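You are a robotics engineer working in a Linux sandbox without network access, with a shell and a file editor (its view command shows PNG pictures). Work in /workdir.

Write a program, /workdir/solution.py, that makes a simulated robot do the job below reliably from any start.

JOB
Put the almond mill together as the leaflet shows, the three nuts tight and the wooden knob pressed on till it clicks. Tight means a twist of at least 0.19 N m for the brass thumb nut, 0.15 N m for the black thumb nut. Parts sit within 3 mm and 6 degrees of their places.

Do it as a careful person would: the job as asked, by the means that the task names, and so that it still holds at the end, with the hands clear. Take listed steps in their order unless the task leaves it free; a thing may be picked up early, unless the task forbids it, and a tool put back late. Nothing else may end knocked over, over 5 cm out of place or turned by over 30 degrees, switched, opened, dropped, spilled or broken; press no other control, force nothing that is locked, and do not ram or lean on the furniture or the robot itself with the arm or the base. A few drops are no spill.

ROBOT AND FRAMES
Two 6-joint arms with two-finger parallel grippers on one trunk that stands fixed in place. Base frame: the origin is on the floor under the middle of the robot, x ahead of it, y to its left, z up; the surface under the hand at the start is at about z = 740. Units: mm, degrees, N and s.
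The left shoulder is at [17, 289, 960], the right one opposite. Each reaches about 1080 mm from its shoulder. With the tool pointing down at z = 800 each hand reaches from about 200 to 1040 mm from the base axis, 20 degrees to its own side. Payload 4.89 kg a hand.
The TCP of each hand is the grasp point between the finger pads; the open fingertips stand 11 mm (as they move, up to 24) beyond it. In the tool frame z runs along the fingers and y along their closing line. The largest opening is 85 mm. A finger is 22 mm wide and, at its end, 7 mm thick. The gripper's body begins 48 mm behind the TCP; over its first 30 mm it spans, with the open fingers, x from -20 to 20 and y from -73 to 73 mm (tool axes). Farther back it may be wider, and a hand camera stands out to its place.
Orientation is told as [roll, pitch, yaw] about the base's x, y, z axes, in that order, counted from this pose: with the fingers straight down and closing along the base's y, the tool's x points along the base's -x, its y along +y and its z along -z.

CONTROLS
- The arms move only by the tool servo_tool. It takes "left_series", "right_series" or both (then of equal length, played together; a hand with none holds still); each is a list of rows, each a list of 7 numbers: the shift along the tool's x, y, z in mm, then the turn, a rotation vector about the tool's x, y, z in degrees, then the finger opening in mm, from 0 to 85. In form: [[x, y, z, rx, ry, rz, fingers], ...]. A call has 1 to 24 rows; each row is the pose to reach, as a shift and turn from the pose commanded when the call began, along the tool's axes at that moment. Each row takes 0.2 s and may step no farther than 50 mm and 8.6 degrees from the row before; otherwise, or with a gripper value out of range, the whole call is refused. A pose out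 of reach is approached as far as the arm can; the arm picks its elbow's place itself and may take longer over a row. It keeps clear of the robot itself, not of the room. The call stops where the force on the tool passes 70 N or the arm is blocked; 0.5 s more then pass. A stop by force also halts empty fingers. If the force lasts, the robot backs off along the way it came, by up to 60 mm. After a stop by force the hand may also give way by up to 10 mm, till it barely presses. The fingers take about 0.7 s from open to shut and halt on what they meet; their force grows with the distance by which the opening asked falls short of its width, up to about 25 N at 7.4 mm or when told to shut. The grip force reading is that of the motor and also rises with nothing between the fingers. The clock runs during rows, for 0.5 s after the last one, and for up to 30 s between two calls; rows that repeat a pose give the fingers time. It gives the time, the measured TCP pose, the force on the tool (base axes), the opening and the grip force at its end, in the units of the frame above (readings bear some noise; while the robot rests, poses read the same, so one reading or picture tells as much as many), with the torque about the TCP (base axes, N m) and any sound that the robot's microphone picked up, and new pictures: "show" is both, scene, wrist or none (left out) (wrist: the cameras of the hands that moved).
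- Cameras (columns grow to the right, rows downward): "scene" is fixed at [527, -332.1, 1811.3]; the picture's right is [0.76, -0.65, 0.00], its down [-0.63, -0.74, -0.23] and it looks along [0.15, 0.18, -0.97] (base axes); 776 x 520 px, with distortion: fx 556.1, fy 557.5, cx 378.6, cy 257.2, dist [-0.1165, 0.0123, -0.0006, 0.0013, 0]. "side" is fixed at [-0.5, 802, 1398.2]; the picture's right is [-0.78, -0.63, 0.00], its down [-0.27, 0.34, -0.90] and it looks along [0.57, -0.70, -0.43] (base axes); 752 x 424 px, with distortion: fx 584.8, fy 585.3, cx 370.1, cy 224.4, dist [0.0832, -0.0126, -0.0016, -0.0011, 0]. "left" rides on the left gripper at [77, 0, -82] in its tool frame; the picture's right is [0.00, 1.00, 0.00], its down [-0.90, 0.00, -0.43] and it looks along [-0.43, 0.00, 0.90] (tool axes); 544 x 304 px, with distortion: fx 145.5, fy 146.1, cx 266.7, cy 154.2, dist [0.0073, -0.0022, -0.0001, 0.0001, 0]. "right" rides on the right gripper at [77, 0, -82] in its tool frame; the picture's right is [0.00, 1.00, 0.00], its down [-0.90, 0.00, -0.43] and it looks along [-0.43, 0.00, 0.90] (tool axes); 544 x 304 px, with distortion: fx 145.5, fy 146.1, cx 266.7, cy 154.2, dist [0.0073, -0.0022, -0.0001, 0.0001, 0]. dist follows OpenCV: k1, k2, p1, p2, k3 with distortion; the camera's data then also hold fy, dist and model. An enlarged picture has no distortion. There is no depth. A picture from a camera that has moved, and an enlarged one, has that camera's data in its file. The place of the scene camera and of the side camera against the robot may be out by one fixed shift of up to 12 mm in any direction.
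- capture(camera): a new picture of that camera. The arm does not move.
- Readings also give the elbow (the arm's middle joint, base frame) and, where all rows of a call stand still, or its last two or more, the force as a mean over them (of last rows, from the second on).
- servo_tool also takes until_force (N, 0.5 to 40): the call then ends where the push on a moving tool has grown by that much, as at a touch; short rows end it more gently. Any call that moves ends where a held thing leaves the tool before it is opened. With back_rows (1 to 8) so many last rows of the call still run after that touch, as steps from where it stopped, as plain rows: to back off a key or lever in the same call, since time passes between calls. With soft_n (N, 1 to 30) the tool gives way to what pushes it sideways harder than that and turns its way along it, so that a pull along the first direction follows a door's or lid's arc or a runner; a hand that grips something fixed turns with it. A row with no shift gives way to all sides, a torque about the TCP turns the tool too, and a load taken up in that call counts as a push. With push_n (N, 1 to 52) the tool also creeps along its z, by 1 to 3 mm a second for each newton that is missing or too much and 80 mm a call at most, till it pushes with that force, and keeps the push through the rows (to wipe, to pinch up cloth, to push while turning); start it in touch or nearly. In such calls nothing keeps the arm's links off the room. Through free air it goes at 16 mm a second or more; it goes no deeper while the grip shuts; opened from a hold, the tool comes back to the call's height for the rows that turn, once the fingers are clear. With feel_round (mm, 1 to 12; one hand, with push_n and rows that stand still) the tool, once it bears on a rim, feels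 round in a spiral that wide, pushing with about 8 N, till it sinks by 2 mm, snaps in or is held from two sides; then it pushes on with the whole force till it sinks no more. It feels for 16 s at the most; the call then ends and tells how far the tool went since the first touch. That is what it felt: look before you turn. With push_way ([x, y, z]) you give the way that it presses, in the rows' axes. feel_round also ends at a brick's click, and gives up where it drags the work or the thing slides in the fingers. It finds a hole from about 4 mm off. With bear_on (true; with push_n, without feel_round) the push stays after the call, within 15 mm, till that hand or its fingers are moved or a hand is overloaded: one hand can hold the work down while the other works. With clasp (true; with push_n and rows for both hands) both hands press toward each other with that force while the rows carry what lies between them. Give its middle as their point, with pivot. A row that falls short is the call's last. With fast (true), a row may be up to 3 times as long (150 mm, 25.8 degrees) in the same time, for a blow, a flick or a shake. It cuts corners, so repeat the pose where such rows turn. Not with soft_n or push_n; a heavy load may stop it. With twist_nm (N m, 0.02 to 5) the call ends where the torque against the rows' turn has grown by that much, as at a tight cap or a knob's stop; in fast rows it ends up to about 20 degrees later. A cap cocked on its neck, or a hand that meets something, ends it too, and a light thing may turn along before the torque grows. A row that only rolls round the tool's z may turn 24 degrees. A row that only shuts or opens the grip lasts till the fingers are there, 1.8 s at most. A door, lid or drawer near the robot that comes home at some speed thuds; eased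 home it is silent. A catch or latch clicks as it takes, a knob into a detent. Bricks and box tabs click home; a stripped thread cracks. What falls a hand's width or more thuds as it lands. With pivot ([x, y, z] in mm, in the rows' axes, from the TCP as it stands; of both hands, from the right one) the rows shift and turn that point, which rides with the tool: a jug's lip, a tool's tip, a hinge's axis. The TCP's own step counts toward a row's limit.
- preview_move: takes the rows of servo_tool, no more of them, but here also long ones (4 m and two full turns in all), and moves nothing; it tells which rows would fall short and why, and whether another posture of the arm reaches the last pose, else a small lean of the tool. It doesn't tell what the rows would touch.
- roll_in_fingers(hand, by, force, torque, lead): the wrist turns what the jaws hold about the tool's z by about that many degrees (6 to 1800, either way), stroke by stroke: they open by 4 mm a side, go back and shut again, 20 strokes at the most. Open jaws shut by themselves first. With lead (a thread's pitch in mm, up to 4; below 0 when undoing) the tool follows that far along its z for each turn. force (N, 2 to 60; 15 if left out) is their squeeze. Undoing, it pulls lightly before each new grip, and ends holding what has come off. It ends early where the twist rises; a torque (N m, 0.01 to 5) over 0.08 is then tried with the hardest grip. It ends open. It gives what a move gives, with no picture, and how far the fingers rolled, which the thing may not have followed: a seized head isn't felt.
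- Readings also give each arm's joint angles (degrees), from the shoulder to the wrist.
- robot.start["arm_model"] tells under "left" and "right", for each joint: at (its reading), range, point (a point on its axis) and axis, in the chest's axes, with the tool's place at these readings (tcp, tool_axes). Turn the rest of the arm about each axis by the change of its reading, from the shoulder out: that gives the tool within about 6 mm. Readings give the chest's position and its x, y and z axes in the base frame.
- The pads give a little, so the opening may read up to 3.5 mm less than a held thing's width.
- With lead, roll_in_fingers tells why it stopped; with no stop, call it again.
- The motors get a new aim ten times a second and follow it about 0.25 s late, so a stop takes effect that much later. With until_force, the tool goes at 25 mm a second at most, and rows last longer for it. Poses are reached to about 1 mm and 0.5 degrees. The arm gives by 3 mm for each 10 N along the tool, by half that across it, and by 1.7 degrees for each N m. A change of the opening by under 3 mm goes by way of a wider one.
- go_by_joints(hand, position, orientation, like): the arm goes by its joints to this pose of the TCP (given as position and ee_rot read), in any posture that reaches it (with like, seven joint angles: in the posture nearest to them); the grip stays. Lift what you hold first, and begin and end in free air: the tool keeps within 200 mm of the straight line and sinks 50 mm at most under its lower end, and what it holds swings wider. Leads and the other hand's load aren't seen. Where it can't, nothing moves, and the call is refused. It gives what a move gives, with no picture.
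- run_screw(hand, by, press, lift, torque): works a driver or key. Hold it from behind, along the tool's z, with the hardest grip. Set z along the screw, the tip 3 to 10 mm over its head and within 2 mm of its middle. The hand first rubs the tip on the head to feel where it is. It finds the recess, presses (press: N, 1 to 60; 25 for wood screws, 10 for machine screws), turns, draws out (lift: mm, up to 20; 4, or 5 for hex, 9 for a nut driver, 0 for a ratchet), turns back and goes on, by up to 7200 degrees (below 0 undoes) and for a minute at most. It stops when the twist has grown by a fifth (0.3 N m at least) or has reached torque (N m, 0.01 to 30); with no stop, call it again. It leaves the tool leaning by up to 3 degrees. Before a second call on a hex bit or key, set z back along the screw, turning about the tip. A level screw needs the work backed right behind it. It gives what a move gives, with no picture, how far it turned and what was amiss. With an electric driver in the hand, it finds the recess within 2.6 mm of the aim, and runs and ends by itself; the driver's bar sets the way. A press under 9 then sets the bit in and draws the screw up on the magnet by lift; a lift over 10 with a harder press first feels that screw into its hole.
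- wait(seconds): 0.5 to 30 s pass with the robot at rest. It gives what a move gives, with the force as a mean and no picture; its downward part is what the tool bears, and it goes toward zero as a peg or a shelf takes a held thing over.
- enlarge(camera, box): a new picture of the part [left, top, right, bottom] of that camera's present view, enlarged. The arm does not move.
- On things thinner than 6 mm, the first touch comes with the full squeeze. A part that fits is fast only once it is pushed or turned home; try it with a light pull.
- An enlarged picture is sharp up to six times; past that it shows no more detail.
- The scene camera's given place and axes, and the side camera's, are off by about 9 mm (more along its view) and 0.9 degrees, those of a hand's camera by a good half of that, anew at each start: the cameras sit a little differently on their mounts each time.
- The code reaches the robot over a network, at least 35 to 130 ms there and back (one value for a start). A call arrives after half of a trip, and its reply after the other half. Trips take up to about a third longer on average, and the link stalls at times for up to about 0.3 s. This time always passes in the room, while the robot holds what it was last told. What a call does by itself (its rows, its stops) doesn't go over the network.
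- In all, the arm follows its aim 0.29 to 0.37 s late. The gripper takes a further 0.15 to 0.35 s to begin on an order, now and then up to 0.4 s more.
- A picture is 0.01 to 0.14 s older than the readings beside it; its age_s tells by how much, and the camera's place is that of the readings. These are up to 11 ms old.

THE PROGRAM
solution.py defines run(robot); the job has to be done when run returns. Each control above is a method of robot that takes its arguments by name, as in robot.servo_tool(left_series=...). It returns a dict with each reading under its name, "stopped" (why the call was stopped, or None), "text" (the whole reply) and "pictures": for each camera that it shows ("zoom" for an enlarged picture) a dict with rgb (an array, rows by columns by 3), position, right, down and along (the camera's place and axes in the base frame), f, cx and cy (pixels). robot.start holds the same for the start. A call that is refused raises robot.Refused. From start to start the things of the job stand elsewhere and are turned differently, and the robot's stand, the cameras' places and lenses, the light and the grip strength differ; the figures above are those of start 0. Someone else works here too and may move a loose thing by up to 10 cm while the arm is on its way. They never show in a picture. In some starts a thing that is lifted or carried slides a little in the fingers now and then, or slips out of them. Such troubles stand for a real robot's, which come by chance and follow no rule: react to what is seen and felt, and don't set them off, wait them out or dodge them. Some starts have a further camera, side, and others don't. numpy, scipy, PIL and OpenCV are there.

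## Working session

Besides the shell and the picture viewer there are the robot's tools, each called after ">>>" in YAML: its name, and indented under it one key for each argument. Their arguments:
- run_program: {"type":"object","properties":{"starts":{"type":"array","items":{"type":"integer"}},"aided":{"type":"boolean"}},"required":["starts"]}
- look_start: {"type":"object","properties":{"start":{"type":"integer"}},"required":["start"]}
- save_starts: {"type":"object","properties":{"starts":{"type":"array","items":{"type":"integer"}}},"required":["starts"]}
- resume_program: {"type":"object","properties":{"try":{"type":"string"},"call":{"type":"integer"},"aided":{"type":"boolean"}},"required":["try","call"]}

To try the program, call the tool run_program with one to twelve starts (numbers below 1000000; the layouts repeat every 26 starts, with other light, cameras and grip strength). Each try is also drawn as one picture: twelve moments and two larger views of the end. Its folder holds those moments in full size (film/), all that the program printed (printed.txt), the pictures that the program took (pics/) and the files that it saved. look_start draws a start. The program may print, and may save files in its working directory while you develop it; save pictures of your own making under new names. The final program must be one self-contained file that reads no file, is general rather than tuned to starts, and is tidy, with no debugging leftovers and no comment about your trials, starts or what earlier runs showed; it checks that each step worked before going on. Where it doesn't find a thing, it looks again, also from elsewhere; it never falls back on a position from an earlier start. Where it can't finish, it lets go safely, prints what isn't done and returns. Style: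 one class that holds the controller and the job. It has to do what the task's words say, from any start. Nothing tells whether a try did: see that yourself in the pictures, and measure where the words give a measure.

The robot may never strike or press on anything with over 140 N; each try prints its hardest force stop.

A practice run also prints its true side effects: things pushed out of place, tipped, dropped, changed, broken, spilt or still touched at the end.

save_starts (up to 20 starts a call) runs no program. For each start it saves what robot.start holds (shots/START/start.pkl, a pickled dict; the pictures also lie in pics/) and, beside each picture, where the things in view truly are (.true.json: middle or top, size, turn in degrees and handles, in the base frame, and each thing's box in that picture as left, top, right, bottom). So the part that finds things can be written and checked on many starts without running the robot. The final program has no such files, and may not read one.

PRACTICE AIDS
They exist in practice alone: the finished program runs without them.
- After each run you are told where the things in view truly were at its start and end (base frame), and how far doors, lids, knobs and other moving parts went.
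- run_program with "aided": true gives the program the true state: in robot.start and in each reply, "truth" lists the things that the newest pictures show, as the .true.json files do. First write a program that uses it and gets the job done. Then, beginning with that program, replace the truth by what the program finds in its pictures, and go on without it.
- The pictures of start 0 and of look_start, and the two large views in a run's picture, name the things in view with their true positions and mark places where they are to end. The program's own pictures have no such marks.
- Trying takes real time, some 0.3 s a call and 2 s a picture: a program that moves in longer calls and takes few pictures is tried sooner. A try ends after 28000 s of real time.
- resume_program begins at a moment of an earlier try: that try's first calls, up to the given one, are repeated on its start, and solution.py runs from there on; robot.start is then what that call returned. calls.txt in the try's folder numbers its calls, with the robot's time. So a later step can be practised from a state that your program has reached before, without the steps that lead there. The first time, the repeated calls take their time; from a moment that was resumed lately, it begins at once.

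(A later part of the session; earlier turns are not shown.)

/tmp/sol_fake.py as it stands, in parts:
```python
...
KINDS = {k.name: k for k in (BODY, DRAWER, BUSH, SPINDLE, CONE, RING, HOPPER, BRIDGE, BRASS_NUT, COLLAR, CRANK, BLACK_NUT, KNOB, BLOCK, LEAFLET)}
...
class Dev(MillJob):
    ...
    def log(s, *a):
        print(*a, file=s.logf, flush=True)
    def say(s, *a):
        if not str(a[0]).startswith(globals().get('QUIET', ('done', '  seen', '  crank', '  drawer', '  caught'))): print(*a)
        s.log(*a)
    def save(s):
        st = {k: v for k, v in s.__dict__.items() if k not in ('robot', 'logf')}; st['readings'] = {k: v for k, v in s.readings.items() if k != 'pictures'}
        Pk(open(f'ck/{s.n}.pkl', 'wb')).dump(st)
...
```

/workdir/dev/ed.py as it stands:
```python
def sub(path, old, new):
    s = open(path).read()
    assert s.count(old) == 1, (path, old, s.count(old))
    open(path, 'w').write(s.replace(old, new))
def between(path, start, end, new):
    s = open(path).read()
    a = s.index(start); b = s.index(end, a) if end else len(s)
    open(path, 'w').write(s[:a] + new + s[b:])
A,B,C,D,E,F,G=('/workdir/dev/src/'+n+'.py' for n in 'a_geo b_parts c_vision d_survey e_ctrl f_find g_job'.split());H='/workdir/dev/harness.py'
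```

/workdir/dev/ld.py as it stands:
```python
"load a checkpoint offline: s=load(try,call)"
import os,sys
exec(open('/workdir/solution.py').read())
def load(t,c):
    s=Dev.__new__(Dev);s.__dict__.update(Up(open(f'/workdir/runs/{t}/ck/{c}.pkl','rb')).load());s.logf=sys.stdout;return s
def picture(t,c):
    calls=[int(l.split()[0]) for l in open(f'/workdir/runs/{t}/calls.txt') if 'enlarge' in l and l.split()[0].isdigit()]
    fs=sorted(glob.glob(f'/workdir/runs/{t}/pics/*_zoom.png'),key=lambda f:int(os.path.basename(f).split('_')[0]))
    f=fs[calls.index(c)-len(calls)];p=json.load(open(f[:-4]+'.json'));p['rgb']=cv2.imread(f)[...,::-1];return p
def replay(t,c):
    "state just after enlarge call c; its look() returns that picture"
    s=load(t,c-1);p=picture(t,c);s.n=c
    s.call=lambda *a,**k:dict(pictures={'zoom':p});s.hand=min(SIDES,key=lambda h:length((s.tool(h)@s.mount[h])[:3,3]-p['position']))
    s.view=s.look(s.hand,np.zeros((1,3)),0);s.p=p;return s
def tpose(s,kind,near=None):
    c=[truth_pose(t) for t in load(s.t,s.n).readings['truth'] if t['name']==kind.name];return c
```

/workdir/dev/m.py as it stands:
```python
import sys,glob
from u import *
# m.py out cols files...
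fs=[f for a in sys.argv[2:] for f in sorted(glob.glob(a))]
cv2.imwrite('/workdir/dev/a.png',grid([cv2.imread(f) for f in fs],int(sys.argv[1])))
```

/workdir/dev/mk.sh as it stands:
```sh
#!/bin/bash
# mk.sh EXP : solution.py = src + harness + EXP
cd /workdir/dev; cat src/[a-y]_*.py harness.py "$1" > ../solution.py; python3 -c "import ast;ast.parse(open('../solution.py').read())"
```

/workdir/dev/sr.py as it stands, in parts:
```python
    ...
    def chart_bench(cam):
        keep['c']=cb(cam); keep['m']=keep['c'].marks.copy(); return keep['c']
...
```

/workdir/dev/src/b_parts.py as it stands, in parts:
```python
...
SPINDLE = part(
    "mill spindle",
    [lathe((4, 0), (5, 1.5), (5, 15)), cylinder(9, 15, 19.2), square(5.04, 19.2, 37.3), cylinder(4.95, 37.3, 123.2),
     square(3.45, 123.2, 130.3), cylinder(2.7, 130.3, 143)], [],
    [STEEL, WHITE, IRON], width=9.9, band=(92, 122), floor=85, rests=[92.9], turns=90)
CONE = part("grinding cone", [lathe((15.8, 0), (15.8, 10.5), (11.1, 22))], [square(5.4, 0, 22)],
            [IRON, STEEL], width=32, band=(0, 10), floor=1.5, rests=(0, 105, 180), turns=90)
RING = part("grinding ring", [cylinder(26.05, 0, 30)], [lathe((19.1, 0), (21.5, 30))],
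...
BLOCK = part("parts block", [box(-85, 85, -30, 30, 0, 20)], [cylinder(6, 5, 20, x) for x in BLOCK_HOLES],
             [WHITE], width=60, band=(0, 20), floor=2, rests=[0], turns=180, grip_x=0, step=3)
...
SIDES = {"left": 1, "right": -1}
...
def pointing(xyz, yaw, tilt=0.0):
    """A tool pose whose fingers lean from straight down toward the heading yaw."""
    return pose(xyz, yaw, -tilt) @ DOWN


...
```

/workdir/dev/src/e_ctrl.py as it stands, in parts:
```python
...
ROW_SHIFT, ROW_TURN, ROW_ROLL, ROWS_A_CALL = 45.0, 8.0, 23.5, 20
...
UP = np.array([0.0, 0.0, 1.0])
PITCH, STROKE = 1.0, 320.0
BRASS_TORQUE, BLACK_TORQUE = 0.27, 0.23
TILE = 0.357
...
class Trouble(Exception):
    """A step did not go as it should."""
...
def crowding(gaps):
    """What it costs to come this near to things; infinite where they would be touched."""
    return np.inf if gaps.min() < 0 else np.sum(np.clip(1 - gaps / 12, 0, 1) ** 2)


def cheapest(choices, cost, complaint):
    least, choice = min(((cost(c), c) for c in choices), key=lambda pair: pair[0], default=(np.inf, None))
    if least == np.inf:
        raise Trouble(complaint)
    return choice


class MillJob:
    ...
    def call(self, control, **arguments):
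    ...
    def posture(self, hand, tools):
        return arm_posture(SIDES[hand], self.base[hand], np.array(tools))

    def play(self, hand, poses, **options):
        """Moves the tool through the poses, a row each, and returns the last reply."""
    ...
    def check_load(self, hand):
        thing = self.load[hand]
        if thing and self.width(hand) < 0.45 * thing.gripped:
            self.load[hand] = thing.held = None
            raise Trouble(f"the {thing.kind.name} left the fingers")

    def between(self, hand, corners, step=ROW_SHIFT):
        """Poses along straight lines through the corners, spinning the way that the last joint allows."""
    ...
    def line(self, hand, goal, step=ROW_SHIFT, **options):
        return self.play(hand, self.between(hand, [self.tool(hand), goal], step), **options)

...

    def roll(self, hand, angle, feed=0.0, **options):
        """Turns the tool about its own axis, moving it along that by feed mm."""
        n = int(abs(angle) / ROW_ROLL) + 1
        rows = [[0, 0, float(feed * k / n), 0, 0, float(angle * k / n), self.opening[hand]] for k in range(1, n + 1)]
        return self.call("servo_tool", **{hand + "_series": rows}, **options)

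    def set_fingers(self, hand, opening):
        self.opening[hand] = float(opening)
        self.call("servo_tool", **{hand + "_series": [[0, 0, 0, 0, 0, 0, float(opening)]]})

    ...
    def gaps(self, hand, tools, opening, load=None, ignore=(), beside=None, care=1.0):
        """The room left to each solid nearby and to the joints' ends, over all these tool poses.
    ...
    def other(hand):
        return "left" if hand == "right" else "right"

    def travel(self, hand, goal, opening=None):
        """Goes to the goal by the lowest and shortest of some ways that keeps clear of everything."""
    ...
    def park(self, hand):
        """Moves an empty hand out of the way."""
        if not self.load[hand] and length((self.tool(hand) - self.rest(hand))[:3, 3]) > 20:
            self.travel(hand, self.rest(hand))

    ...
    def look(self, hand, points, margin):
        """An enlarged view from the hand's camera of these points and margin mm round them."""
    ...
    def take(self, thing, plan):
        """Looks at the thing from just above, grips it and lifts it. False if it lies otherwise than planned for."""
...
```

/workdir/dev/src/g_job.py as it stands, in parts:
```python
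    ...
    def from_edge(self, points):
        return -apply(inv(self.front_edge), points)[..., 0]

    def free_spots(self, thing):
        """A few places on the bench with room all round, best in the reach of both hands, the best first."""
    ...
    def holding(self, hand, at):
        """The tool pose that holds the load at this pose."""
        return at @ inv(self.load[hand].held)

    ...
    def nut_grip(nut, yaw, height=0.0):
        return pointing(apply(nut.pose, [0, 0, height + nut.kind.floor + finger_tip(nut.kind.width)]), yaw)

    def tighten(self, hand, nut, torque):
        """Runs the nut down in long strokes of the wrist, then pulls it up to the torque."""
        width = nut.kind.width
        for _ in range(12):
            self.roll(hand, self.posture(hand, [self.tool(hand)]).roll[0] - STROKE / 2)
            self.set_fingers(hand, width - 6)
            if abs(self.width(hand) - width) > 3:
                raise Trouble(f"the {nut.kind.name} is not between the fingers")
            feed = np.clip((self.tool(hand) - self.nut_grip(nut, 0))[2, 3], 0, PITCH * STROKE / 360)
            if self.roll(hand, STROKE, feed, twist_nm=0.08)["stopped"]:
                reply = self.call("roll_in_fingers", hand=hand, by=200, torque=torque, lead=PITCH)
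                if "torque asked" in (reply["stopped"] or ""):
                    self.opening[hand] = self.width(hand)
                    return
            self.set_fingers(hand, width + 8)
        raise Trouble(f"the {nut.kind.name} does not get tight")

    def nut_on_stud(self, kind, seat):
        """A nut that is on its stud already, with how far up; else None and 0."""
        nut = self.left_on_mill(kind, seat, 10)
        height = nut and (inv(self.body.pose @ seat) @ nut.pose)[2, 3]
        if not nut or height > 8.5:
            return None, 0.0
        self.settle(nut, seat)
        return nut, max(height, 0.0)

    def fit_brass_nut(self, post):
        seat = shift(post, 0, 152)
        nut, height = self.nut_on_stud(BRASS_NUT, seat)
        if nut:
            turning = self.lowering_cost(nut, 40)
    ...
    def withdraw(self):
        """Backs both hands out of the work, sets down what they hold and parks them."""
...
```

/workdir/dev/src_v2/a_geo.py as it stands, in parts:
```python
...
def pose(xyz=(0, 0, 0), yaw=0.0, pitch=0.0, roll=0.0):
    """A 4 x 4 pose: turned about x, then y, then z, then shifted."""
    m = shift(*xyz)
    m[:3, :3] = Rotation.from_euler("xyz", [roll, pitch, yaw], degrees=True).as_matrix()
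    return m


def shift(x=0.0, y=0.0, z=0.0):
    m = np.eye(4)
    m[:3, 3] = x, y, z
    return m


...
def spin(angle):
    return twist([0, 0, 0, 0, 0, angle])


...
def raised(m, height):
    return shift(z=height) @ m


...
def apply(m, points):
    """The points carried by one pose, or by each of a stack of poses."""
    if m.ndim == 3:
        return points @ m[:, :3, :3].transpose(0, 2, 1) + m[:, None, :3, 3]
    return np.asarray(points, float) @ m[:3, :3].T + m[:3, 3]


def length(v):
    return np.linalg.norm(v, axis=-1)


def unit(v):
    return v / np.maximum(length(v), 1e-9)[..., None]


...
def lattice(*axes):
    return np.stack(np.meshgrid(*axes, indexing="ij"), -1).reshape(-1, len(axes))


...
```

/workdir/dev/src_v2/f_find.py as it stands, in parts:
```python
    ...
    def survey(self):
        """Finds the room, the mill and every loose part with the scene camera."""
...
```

View /workdir/dev/a.png

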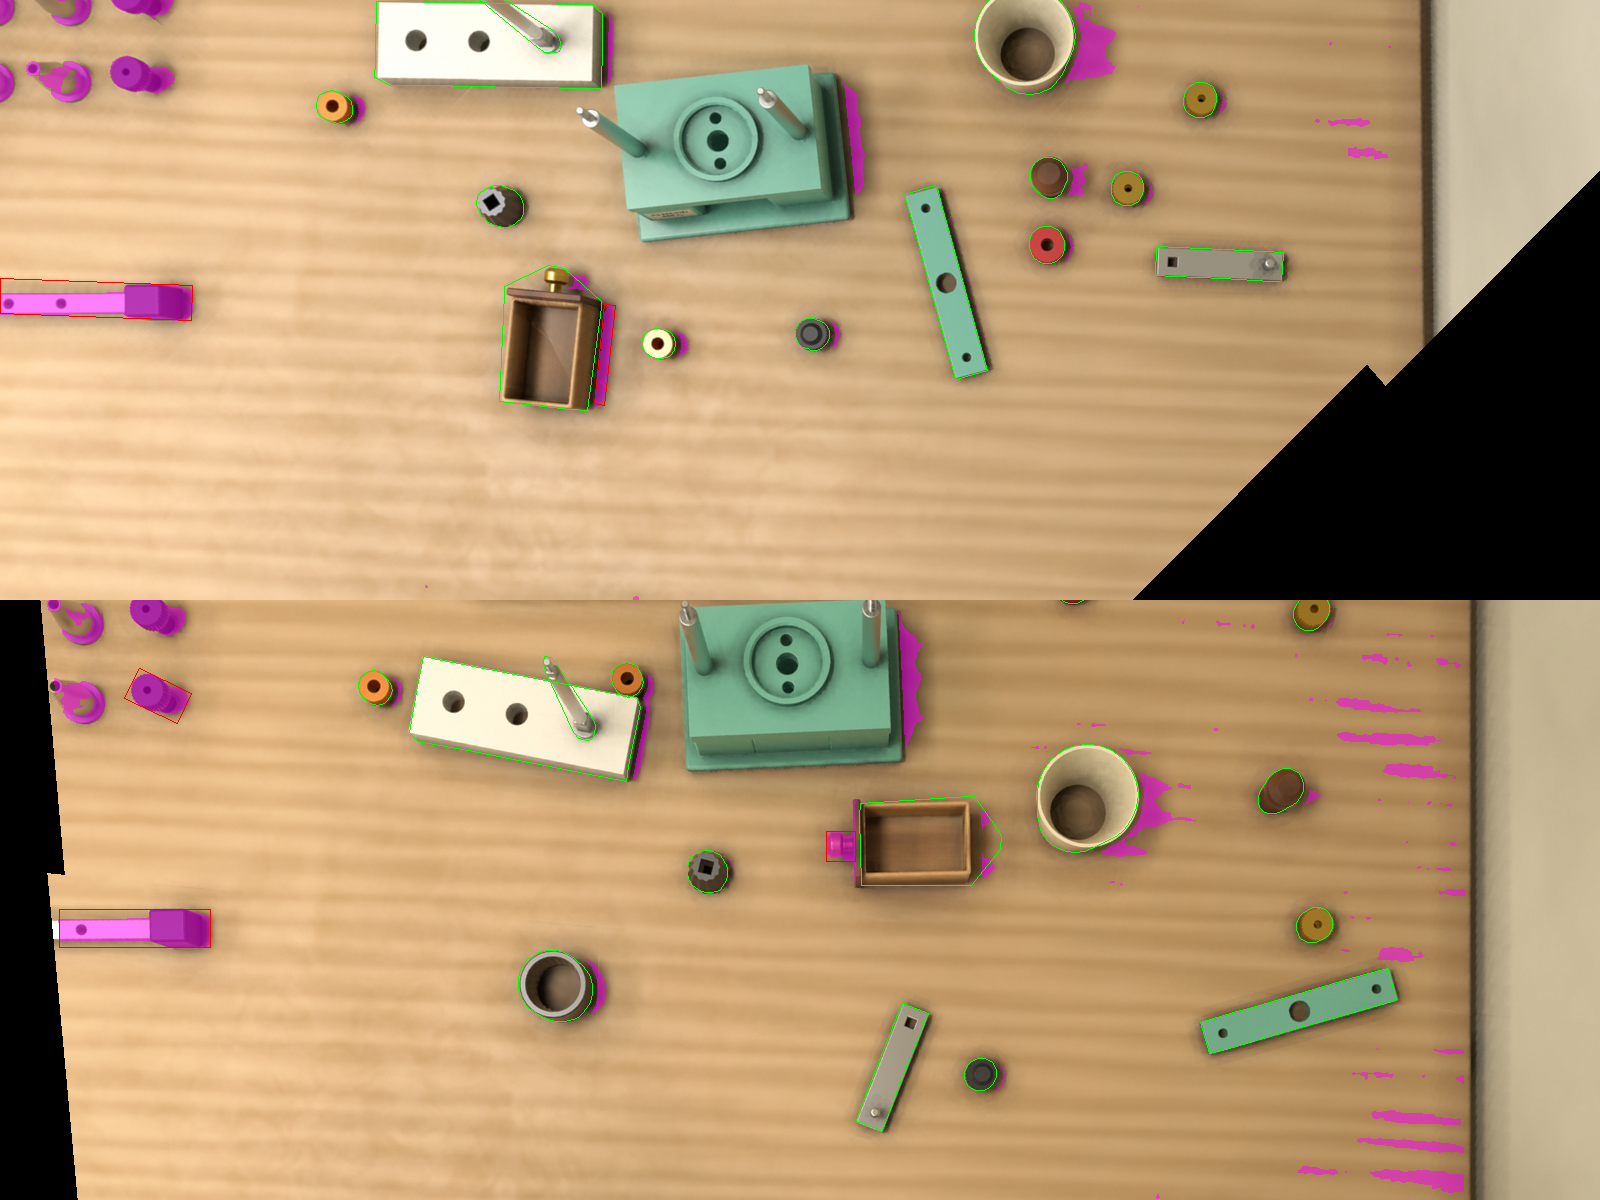

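```bash
cd /workdir/dev; cp -r src src_v3; python3 - <<'E'
from ed import *
sub(B,"rests=(0, 105, 180), turns=90","rests=(0, 112.2, 90, 180), turns=90")
sub(E,'''            self.load[hand] = thing.held = None
''','''            self.load[hand] = thing.held = None
            self.things = [t for t in self.things if t is not thing or t.seat is not None]
            self.exits[hand] = self.exits[hand] or [self.tool(hand)[:3, 3] + 40 * UP]
''')
sub(E,"BRASS_TORQUE, BLACK_TORQUE = 0.27, 0.23","BRASS_TORQUE, BLACK_TORQUE = 0.19, 0.15")
between(G,"    def tighten(self","    def nut_on_stud",'''    def tighten(self, hand, nut, torque):
        """Runs the nut down in long strokes of the wrist, then pulls it up to well over the torque."""
        width = nut.kind.width
        for _ in range(12):
            self.wind_back(hand)
            self.set_fingers(hand, width - 6)
            if abs(self.width(hand) - width) > 3:
                raise Trouble(f"the {nut.kind.name} is not between the fingers")
            feed = np.clip((self.tool(hand) - self.nut_grip(nut, 0))[2, 3], 0, PITCH * STROKE / 360)
            tight = self.roll(hand, STROKE, feed, twist_nm=0.08)["stopped"] and self.pull_up(hand, torque)
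            self.set_fingers(hand, width + 8)
            if tight:
                return
        raise Trouble(f"the {nut.kind.name} does not get tight")

    def wind_back(self, hand):
        self.roll(hand, self.posture(hand, [self.tool(hand)]).roll[0] - STROKE / 2)

    def pull_up(self, hand, torque):
        """Twists a seated nut harder, and tells whether it has taken more than the torque."""
        reply = self.call("roll_in_fingers", hand=hand, by=200, torque=torque + 0.08, lead=PITCH)
        self.opening[hand] = self.width(hand)
        if "torque asked" in (reply["stopped"] or ""):
            return True
        # A weak grip slips on the knurl short of that margin: a slow stroke shows what the nut does bear.
        self.wind_back(hand)
        self.set_fingers(hand, 0)
        return bool(self.roll(hand, 70, step=3, twist_nm=torque + 0.025)["stopped"])

''')
sub(E,"def roll(self, hand, angle, feed=0.0, **options):","def roll(self, hand, angle, feed=0.0, step=ROW_ROLL, **options):")
sub(E,"n = int(abs(angle) / ROW_ROLL) + 1","n = int(abs(angle) / step) + 1")
E
cat > x8.py <<'E'
RESUME=[]
def run(robot):
    s=Dev(robot); rng=np.random.default_rng(int(abs(robot.start['left_position'][0]*10)))
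    try:
        s.withdraw(); s.survey(); s.strangers=[t for t in s.strangers if t.pose[1,3]>300]
        for thing in [t for t in s.things if t.seat is None and t.kind is not BLOCK]:
            try:
                home=thing.pose; spots=s.free_spots(thing)
                mid=apply(home,thing.kind.form.middle)
                spot=spots[0] if thing.kind is SPINDLE or mid[0]>860 or mid[1]<-480 or s.from_edge(mid)<110 else np.r_[mid[:2],740]
                plan=None
                for _ in range(3):
                    plan=s.plan(thing,[raised(thing.pose,150)],lambda *a:0.)
                    if plan is None or s.take(thing,plan): break
                if plan is None or not s.load[plan.hand]: print('skip',thing.kind.name); continue
                h=plan.hand
                for _ in range(30):
                    a=rng.uniform(0,360); tilt=rng.uniform(10,55); height=rng.uniform(60,150)
                    at=shift(*spot+height*UP)@spin(a)@pose(pitch=tilt)@spin(-a)@shift(*-thing.pose[:3,3])@thing.pose
                    tool=s.holding(h,at)
                    if s.gaps(h,[tool],85,thing).min()>12: break
                s.travel(h,tool)
                s.load[h]=thing.held=None; s.opening[h]=min(85,thing.gripped+25)
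                d=unit(np.array([650,-100,0])-spot*[1,1,0])
                s.play(h,[shift(*d*k*7+3*k*UP)@s.tool(h) for k in range(1,6)])
                s.line(h,raised(s.tool(h),30)); s.call('wait',seconds=1.5); s.call('capture',camera='scene')
                c=[t for t in s.readings['truth'] if t['name']==thing.kind.name]
                t=min(c,key=lambda t:length(t['centre'][:2]-spot[:2])) if c else None
                print(thing.kind.name,round(tilt),round(height),t and (np.round(t['centre']-spot),t['tilt']))
                thing.pose=shift(*t['centre'][:2],740)@shift(*-thing.kind.form.middle*[1,1,0]) if t else shift(0,0,0)
                thing.margin=12
            except (Trouble,robot.Refused) as e:
                print('T',thing.kind.name,e)
                s.withdraw()
        s.withdraw(); print('survey from',s.n+1); s.chart_bench('scene'); s.save(); truth=s.readings['truth']
        s.call('capture',camera='scene'); truth=s.readings['truth']; pickle.dump(truth,open('truth.pkl','wb'))
        for t in truth:
            if t['name'] in KINDS and t['name'] not in ('leaflet','mill body','parts block') and t['centre'][2]>700:
                try:
                    c=np.array(t['centre']); top=t['foot_top_z'][1]
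                    def cost(ch): return crowding(s.gaps(ch[0],[ch[1]],45)-5)+length((ch[1]-s.tool(ch[0]))[:3,3])/300+abs(ch[2])/20
                    h,tool,_=cheapest([(h,pointing([c[0],c[1],top+58],y,tl),tl) for h in SIDES for y in range(0,360,45) for tl in (0,25)],cost,'no look')
                    s.park(s.other(h)); s.travel(h,tool,45); r=max(t['size'])/2
                    s.look(h,c+lattice([-r,r],[-r,r],[0]),14); s.log('closeup',s.n,t)
                except (Trouble,robot.Refused) as e: print('T',t['name'],e)
        s.withdraw()
    except Exception: s.say(traceback.format_exc()[-900:])
    s.save(); print('calls',s.n)
E
./mk.sh x8.py
```

```text
(no output)
```

>>> run_program:
  starts: [35,36,37,39]
  aided: true

```text
start 35: the program ran to its end; ended at 366 s after 248 calls; force stops 0; side effects: none; picture: runs/024_start35/film.png
truly, at the start (base frame, mm): mill body middle [708.0, -72.0, 821.0], turned -76.0 degrees; flour drawer middle [495.0, 147.0, 760.0], turned -171.0 degrees; bronze bush middle [537.0, 31.0, 748.0], turned 140.0 degrees; mill spindle middle [631.0, 79.0, 816.0], turned -85.0 degrees; grinding cone middle [505.0, -150.0, 751.0], turned 169.0 degrees; grinding ring middle [374.0, -48.0, 755.0], turned 148.0 degrees; mill hopper middle [741.0, -256.0, 766.0], turned -171.0 degrees; mill bridge middle [831.0, -394.0, 744.0], turned -30.0 degrees; bronze bush middle [792.0, 300.0, 748.0], turned 34.0 degrees; red collar middle [591.0, -5.0, 746.0], turned -141.0 degrees; mill crank middle [526.0, -60.0, 752.0], turned 84.0 degrees; brass thumb nut middle [706.0, -480.0, 747.0], turned -173.0 degrees; brass thumb nut middle [634.0, -407.0, 747.0], turned -75.0 degrees; black thumb nut middle [567.0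, -319.0, 749.0], turned -62.0 degrees; wooden knob middle [591.0, -195.0, 759.0], turned 175.0 degrees; parts block middle [626.0, 129.0, 750.0], turned -85.0 degrees
truly, at the end (base frame, mm): mill body middle [708.0, -72.0, 821.0], turned -76.0 degrees; flour drawer middle [508.0, 116.0, 760.0], turned -175.0 degrees; bronze bush middle [586.0, 54.0, 750.0], turned -51.0 degrees; mill spindle middle [365.0, -193.0, 747.0], turned 52.0 degrees; grinding cone middle [494.0, -114.0, 751.0], turned -172.0 degrees; grinding ring middle [457.0, -26.0, 755.0], turned 150.0 degrees; mill hopper middle [778.0, -283.0, 766.0], turned -167.0 degrees; mill bridge middle [870.0, -371.0, 744.0], turned -47.0 degrees; bronze bush middle [797.0, 183.0, 752.0], turned -3.0 degrees; red collar middle [602.0, -17.0, 746.0], turned -101.0 degrees; mill crank middle [549.0, -44.0, 752.0], turned 67.0 degrees; brass thumb nut middle [752.0, -446.0, 747.0], turned 39.0 degrees; brass thumb nut middle [552.0, -425.0, 753.0], turned -77.0 degrees; black thumb nut middle [558.0, -307.0, 753.0], turned -103.0 degrees; wooden knob middle [602.0, -157.0, 754.0], turned 143.0 degrees
survey ['mill body'] []
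mill bridge 35 102 (array([31., 21.,  4.]), 180)
mill hopper 11 71 (array([ 38., -26.,  26.]), 0)
mill spindle 18 98 (array([-65.,  82.,   7.]), 92)
red collar 13 127 (array([ 10., -11.,   6.]), 180)
flour drawer 14 125 (array([ 17., -31.,  20.]), 0)
bronze bush 40 120 (array([ 9., -2., 11.]), 60)
mill crank 11 80 (array([21., 17., 12.]), 0)
  slid brass thumb nut 127 [-2.23 -0.03  2.33  0.01  0.54 -0.  ] 0.38 0.55
brass thumb nut 16 137 (array([-85., -16.,  13.]), 90)
  slid brass thumb nut 139 [-1.31 -0.01  3.4   0.01 -3.99 -0.  ] 0.32 0.56
brass thumb nut 11 79 (array([44., 34.,  7.]), 180)
bronze bush 14 62 (array([   9., -124.,   12.]), 90)
grinding ring 29 68 (array([52., -1., 15.]), 0)
wooden knob 17 126 (array([10., 38., 14.]), 83)
grinding cone 12 96 (array([-12.,  37.,  11.]), 0)
black thumb nut 39 89 (array([-10.,  14.,  13.]), 90)
survey from 209
T mill spindle no look
calls 248

start 36: the program ran to its end; ended at 413 s after 257 calls; force stops 0; side effects: ml drawer was dropped, not set down; ml ring was dropped, not set down; ml crank was dropped, not set down; picture: runs/024_start36/film.png
truly, at the start (base frame, mm): mill body middle [705.0, -70.0, 821.0], turned -90.0 degrees; flour drawer middle [642.0, 295.0, 760.0], turned 113.0 degrees; bronze bush middle [851.0, 166.0, 748.0], turned -172.0 degrees; mill spindle middle [769.0, 137.0, 816.0], turned -84.0 degrees; grinding cone middle [654.0, 55.0, 751.0], turned 101.0 degrees; grinding ring middle [506.0, -53.0, 755.0], turned -97.0 degrees; mill hopper middle [744.0, -241.0, 766.0], turned 146.0 degrees; mill bridge middle [416.0, -238.0, 744.0], turned 92.0 degrees; bronze bush middle [752.0, 86.0, 748.0], turned -54.0 degrees; red collar middle [650.0, -401.0, 746.0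], turned 86.0 degrees; mill crank middle [651.0, -311.0, 752.0], turned 88.0 degrees; brass thumb nut middle [666.0, -465.0, 747.0], turned 27.0 degrees; brass thumb nut middle [828.0, -46.0, 747.0], turned -152.0 degrees; black thumb nut middle [591.0, -81.0, 749.0], turned -104.0 degrees; wooden knob middle [586.0, -228.0, 759.0], turned -86.0 degrees; parts block middle [764.0, 187.0, 750.0], turned -84.0 degrees
truly, at the end (base frame, mm): mill body middle [705.0, -70.0, 821.0], turned -90.0 degrees; flour drawer middle [594.0, 305.0, 760.0], turned 144.0 degrees; bronze bush middle [823.0, 162.0, 748.0], turned -51.0 degrees; mill spindle middle [613.0, 223.0, 747.0], turned 129.0 degrees; grinding cone middle [650.0, 46.0, 754.0], turned -27.0 degrees; grinding ring middle [588.0, 33.0, 755.0], turned 20.0 degrees; mill hopper middle [821.0, -303.0, 774.0], turned 59.0 degrees; mill bridge middle [440.0, -235.0, 744.0], turned 111.0 degrees; bronze bush middle [768.0, 28.0, 748.0], turned 116.0 degrees; red collar middle [663.0, -383.0, 746.0], turned 76.0 degrees; mill crank middle [683.0, -295.0, 752.0], turned 45.0 degrees; brass thumb nut middle [746.0, -484.0, 747.0], turned 6.0 degrees; brass thumb nut middle [836.0, 38.0, 747.0], turned 115.0 degrees; black thumb nut middle [620.0, -148.0, 753.0], turned 12.0 degrees; wooden knob middle [531.0, -305.0, 754.0], turned 168.0 degrees
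survey ['mill body'] []
mill bridge 46 98 (array([22., -0.,  4.]), 0)
mill hopper 22 112 (array([ 78., -64.,  34.]), 81)
flour drawer 10 135 (array([-50.,  10.,  20.]), 0)
red collar 30 66 (array([13., 14.,  6.]), 0)
mill spindle 41 62 (array([83., 73.,  7.]), 92)
bronze bush 37 76 (array([ 16., -60.,   8.]), 180)
bronze bush 20 76 (array([-28.,  -5.,   8.]), 180)
  slid brass thumb nut 130 [-4.51 -0.    0.77 -0.    8.51 -0.  ] 0.34 0.53
brass thumb nut 33 117 (array([ 80., -21.,   7.]), 0)
  slid brass thumb nut 143 [-2.4  -0.02 -0.51  0.01  5.77  0.  ] 0.27 0.48
brass thumb nut 22 140 (array([ 9., 83.,  7.]), 180)
black thumb nut 21 122 (array([ 28., -68.,  13.]), 90)
grinding ring 34 140 (array([82., 87., 15.]), 180)
mill crank 19 105 (array([31., 17., 12.]), 0)
wooden knob 55 103 (array([-55., -77.,  14.]), 83)
  slid grinding cone 209 [-2.16 -0.02  2.49 -0.    0.03 -0.35] 0.35 0.52
grinding cone 34 113 (array([-4., -9., 14.]), 112)
survey from 217
T mill spindle no look
calls 257

start 37: the program ran to its end; ended at 316 s after 197 calls; force stops 0; side effects: ml spindle on the floor; ml bridge was dropped, not set down; ml spindle was dropped, not set down; ml cone was dropped, not set down; ml crank was dropped, not set down; picture: runs/024_start37/film.png
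truly, at the start (base frame, mm): mill body middle [805.0, -120.0, 821.0], turned -90.0 degrees; flour drawer middle [693.0, 61.0, 760.0], turned -89.0 degrees; bronze bush middle [944.0, 142.0, 748.0], turned 17.0 degrees; mill spindle middle [869.0, 21.0, 816.0], turned -91.0 degrees; grinding cone middle [771.0, 138.0, 751.0], turned -103.0 degrees; grinding ring middle [704.0, 217.0, 755.0], turned 88.0 degrees; mill hopper middle [652.0, -190.0, 766.0], turned 8.0 degrees; mill bridge middle [851.0, -336.0, 744.0], turned 94.0 degrees; bronze bush middle [827.0, 71.0, 748.0], turned 121.0 degrees; red collar middle [916.0, -135.0, 746.0], turned -12.0 degrees; mill crank middle [627.0, -47.0, 752.0], turned 160.0 degrees; brass thumb nut middle [852.0, -475.0, 747.0], turned -173.0 degrees; brass thumb nut middle [1060.0, -478.0, 747.0], turned 23.0 degrees; black thumb nut middle [943.0, 25.0, 749.0], turned 7.0 degrees; wooden knob middle [791.0, -389.0, 759.0], turned -11.0 degrees; parts block middle [870.0, 71.0, 750.0], turned -91.0 degrees
truly, at the end (base frame, mm): 
survey ['mill body'] []
mill hopper 23 100 (array([52., 39., 26.]), 0)
mill crank 37 117 (array([42., 56., 12.]), 0)
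mill bridge 27 141 (array([-12., -14.,   4.]), 180)
mill spindle 32 78 (array([-318.,   18., -644.]), 4)
red collar 16 100 (array([ 7., -3.,  6.]), 0)
bronze bush 44 133 (array([ 40., -40.,   8.]), 180)
bronze bush 14 68 (array([-2., -1.,  8.]), 0)
skip flour drawer
  slid grinding cone 128 [-3.11  0.05  2.83 -0.01 -0.19 -1.22] 0.34 0.54
grinding cone 10 128 (array([-10., -69.,  14.]), 112)
grinding ring 19 145 None
  slid brass thumb nut 153 [-5.53 -0.01  5.32  0.01  0.03  0.  ] 0.35 0.48
brass thumb nut 18 112 None
  slid brass thumb nut 165 [-1.92  0.01  2.02 -0.   -1.49  0.  ] 0.08 0.61
brass thumb nut 19 74 None
black thumb nut 46 77 None
T wooden knob the wooden knob is not where it was
survey from 188
calls 197

start 39: the program ran to its end; ended at 413 s after 253 calls; force stops 0; side effects: ml cone was dropped, not set down; ml spindle was dropped, not set down; ml crank was dropped, not set down; ml ring was dropped, not set down; picture: runs/024_start39/film.png
truly, at the start (base frame, mm): mill body middle [691.0, -156.0, 821.0], turned -99.0 degrees; flour drawer middle [459.0, -301.0, 760.0], turned -5.0 degrees; bronze bush middle [722.0, 209.0, 748.0], turned -170.0 degrees; mill spindle middle [720.0, 15.0, 816.0], turned -89.0 degrees; grinding cone middle [531.0, -176.0, 751.0], turned 97.0 degrees; grinding ring middle [821.0, 65.0, 755.0], turned -49.0 degrees; mill hopper middle [779.0, -392.0, 766.0], turned -158.0 degrees; mill bridge middle [687.0, -461.0, 744.0], turned -92.0 degrees; bronze bush middle [523.0, 21.0, 748.0], turned 30.0 degrees; red collar middle [893.0, -462.0, 746.0], turned 1.0 degrees; mill crank middle [626.0, -332.0, 752.0], turned -107.0 degrees; brass thumb nut middle [674.0, -596.0, 747.0], turned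 -46.0 degrees; brass thumb nut middle [411.0, -427.0, 747.0], turned -81.0 degrees; black thumb nut middle [800.0, -232.0, 749.0], turned 100.0 degrees; wooden knob middle [745.0, -478.0, 759.0], turned 11.0 degrees; parts block middle [719.0, 65.0, 750.0], turned -89.0 degrees
truly, at the end (base frame, mm): mill body middle [691.0, -156.0, 821.0], turned -99.0 degrees; flour drawer middle [456.0, -296.0, 760.0], turned -12.0 degrees; bronze bush middle [678.0, 227.0, 748.0], turned -113.0 degrees; mill spindle middle [499.0, 0.0, 747.0], turned 163.0 degrees; grinding cone middle [534.0, -145.0, 751.0], turned 93.0 degrees; grinding ring middle [821.0, 71.0, 755.0], turned -62.0 degrees; mill hopper middle [765.0, -405.0, 766.0], turned -163.0 degrees; mill bridge middle [683.0, -457.0, 744.0], turned -112.0 degrees; bronze bush middle [538.0, -102.0, 748.0], turned -10.0 degrees; red collar middle [437.0, -141.0, 746.0], turned 4.0 degrees; mill crank middle [652.0, -348.0, 752.0], turned -86.0 degrees; brass thumb nut middle [373.0, -33.0, 747.0], turned 130.0 degrees; brass thumb nut middle [480.0, -437.0, 747.0], turned -148.0 degrees; black thumb nut middle [782.0, -224.0, 753.0], turned 76.0 degrees; wooden knob middle [739.0, -539.0, 754.0], turned 122.0 degrees
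survey ['mill body'] []
mill bridge 29 66 (array([-6.,  2.,  4.]), 0)
flour drawer 33 61 (array([-4.,  8., 20.]), 0)
T mill hopper the mill hopper left the fingers
bronze bush 35 96 (array([  17., -122.,    8.]), 180)
mill spindle 47 119 (array([ -31., -125.,    7.]), 92)
mill crank 38 100 (array([ 26., -15.,  12.]), 0)
  slid brass thumb nut 115 [-2.67 -0.02  1.31  0.01  3.88  0.  ] 0.3 0.53
brass thumb nut 35 113 (array([-57.,  67.,   7.]), 180)
red collar 15 130 (array([  7., -16.,   6.]), 0)
grinding ring 11 131 (array([ 2.,  4., 15.]), 0)
bronze bush 48 143 (array([-42.,  18.,   8.]), 180)
brass thumb nut 14 125 (array([ 67., -10.,   7.]), 180)
grinding cone 32 142 (array([ 3., 32., 11.]), 0)
wooden knob 38 80 (array([ -5., -62.,  14.]), 83)
black thumb nut 23 141 (array([-17.,   7.,  13.]), 90)
survey from 211
T mill spindle no look
calls 253
```

```bash
cd /workdir/dev
ls ../runs/024_start37/film; tail -22 ../runs/024_start37/log.txt | cut -c1-200; python3 m.py 2 $(ls ../runs/024_start37/film/*.png | tail -4)
```

```text
00_0s.png
01_37s.png
02_70s.png
03_87s.png
04_109s.png
05_136s.png
06_153s.png
07_183s.png
08_209s.png
09_241s.png
10_280s.png
11_316s.png
  hold black thumb nut [ 0.62  0.01  0.07 -0.    0.18 -0.  ] 0.63 [ 0.01 -0.01  0.92  0.    0.5   0.  ] 0.7 
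179 t297 travel   L [501.5, 99.0, 838.0] [-45.8, -35.9, 6.1] F[0.4, -0.1, -0.8] T[-0.02, -0.02, 0.01] w25.4  
180 t300    L [523.2, 69.1, 852.6] [-45.8, -35.9, 6.1] F[-1.0, -0.6, -1.2] T[0.0, -0.04, -0.01] w51.3  
181 t301    L [522.9, 69.0, 884.2] [-45.8, -35.9, 6.1] F[-0.3, 0.2, 0.3] T[-0.01, 0.02, 0.02] w51.3  
182 t303  wait {'seconds': 1.5}   
183 t303  capture    
184 t306 take/park/travel   L [271.2, 293.4, 1059.3] [-0.2, -0.3, -0.1] F[0.4, 0.9, 0.2] T[0.01, 0.01, -0.01] w51.3  
185 t309 take/travel   R [791.1, -387.1, 828.1] [0.2, 0.2, 0.0] F[-0.2, -0.4, 0.0] T[-0.01, 0.03, -0.03] w41.5  
186 t309 take/find_loose/look enlarge    
  fit 186.1 find_loose/fit_on_level sup 0.17 n 176 [ 0.1   0.01 -0.    0.  ] -> [ 800.3  -377.98  740.  ] 0.0
  fit 186.2 find_loose/fit_on_level sup 0.27 n 195 [-0.34 -0.19 -0.   -0.01] -> [ 781.34 -390.8   779.  ] 180.0
187 t313 withdraw/park/travel   R [268.3, -291.2, 1060.2] [-0.1, -0.2, 0.0] F[0.1, 0.9, -0.7] T[-0.01, 0.05, 0.02] w41.5  
188 t313 chart_bench enlarge    
189 t313 chart_bench enlarge    
190 t313 chart_bench enlarge    
191 t313 chart_bench enlarge    
192 t313 chart_bench enlarge    
193 t313 chart_bench enlarge    
194 t313 chart_bench enlarge    
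195 t313 chart_bench enlarge    
196 t313 chart_bench enlarge    
197 t313  capture    
```

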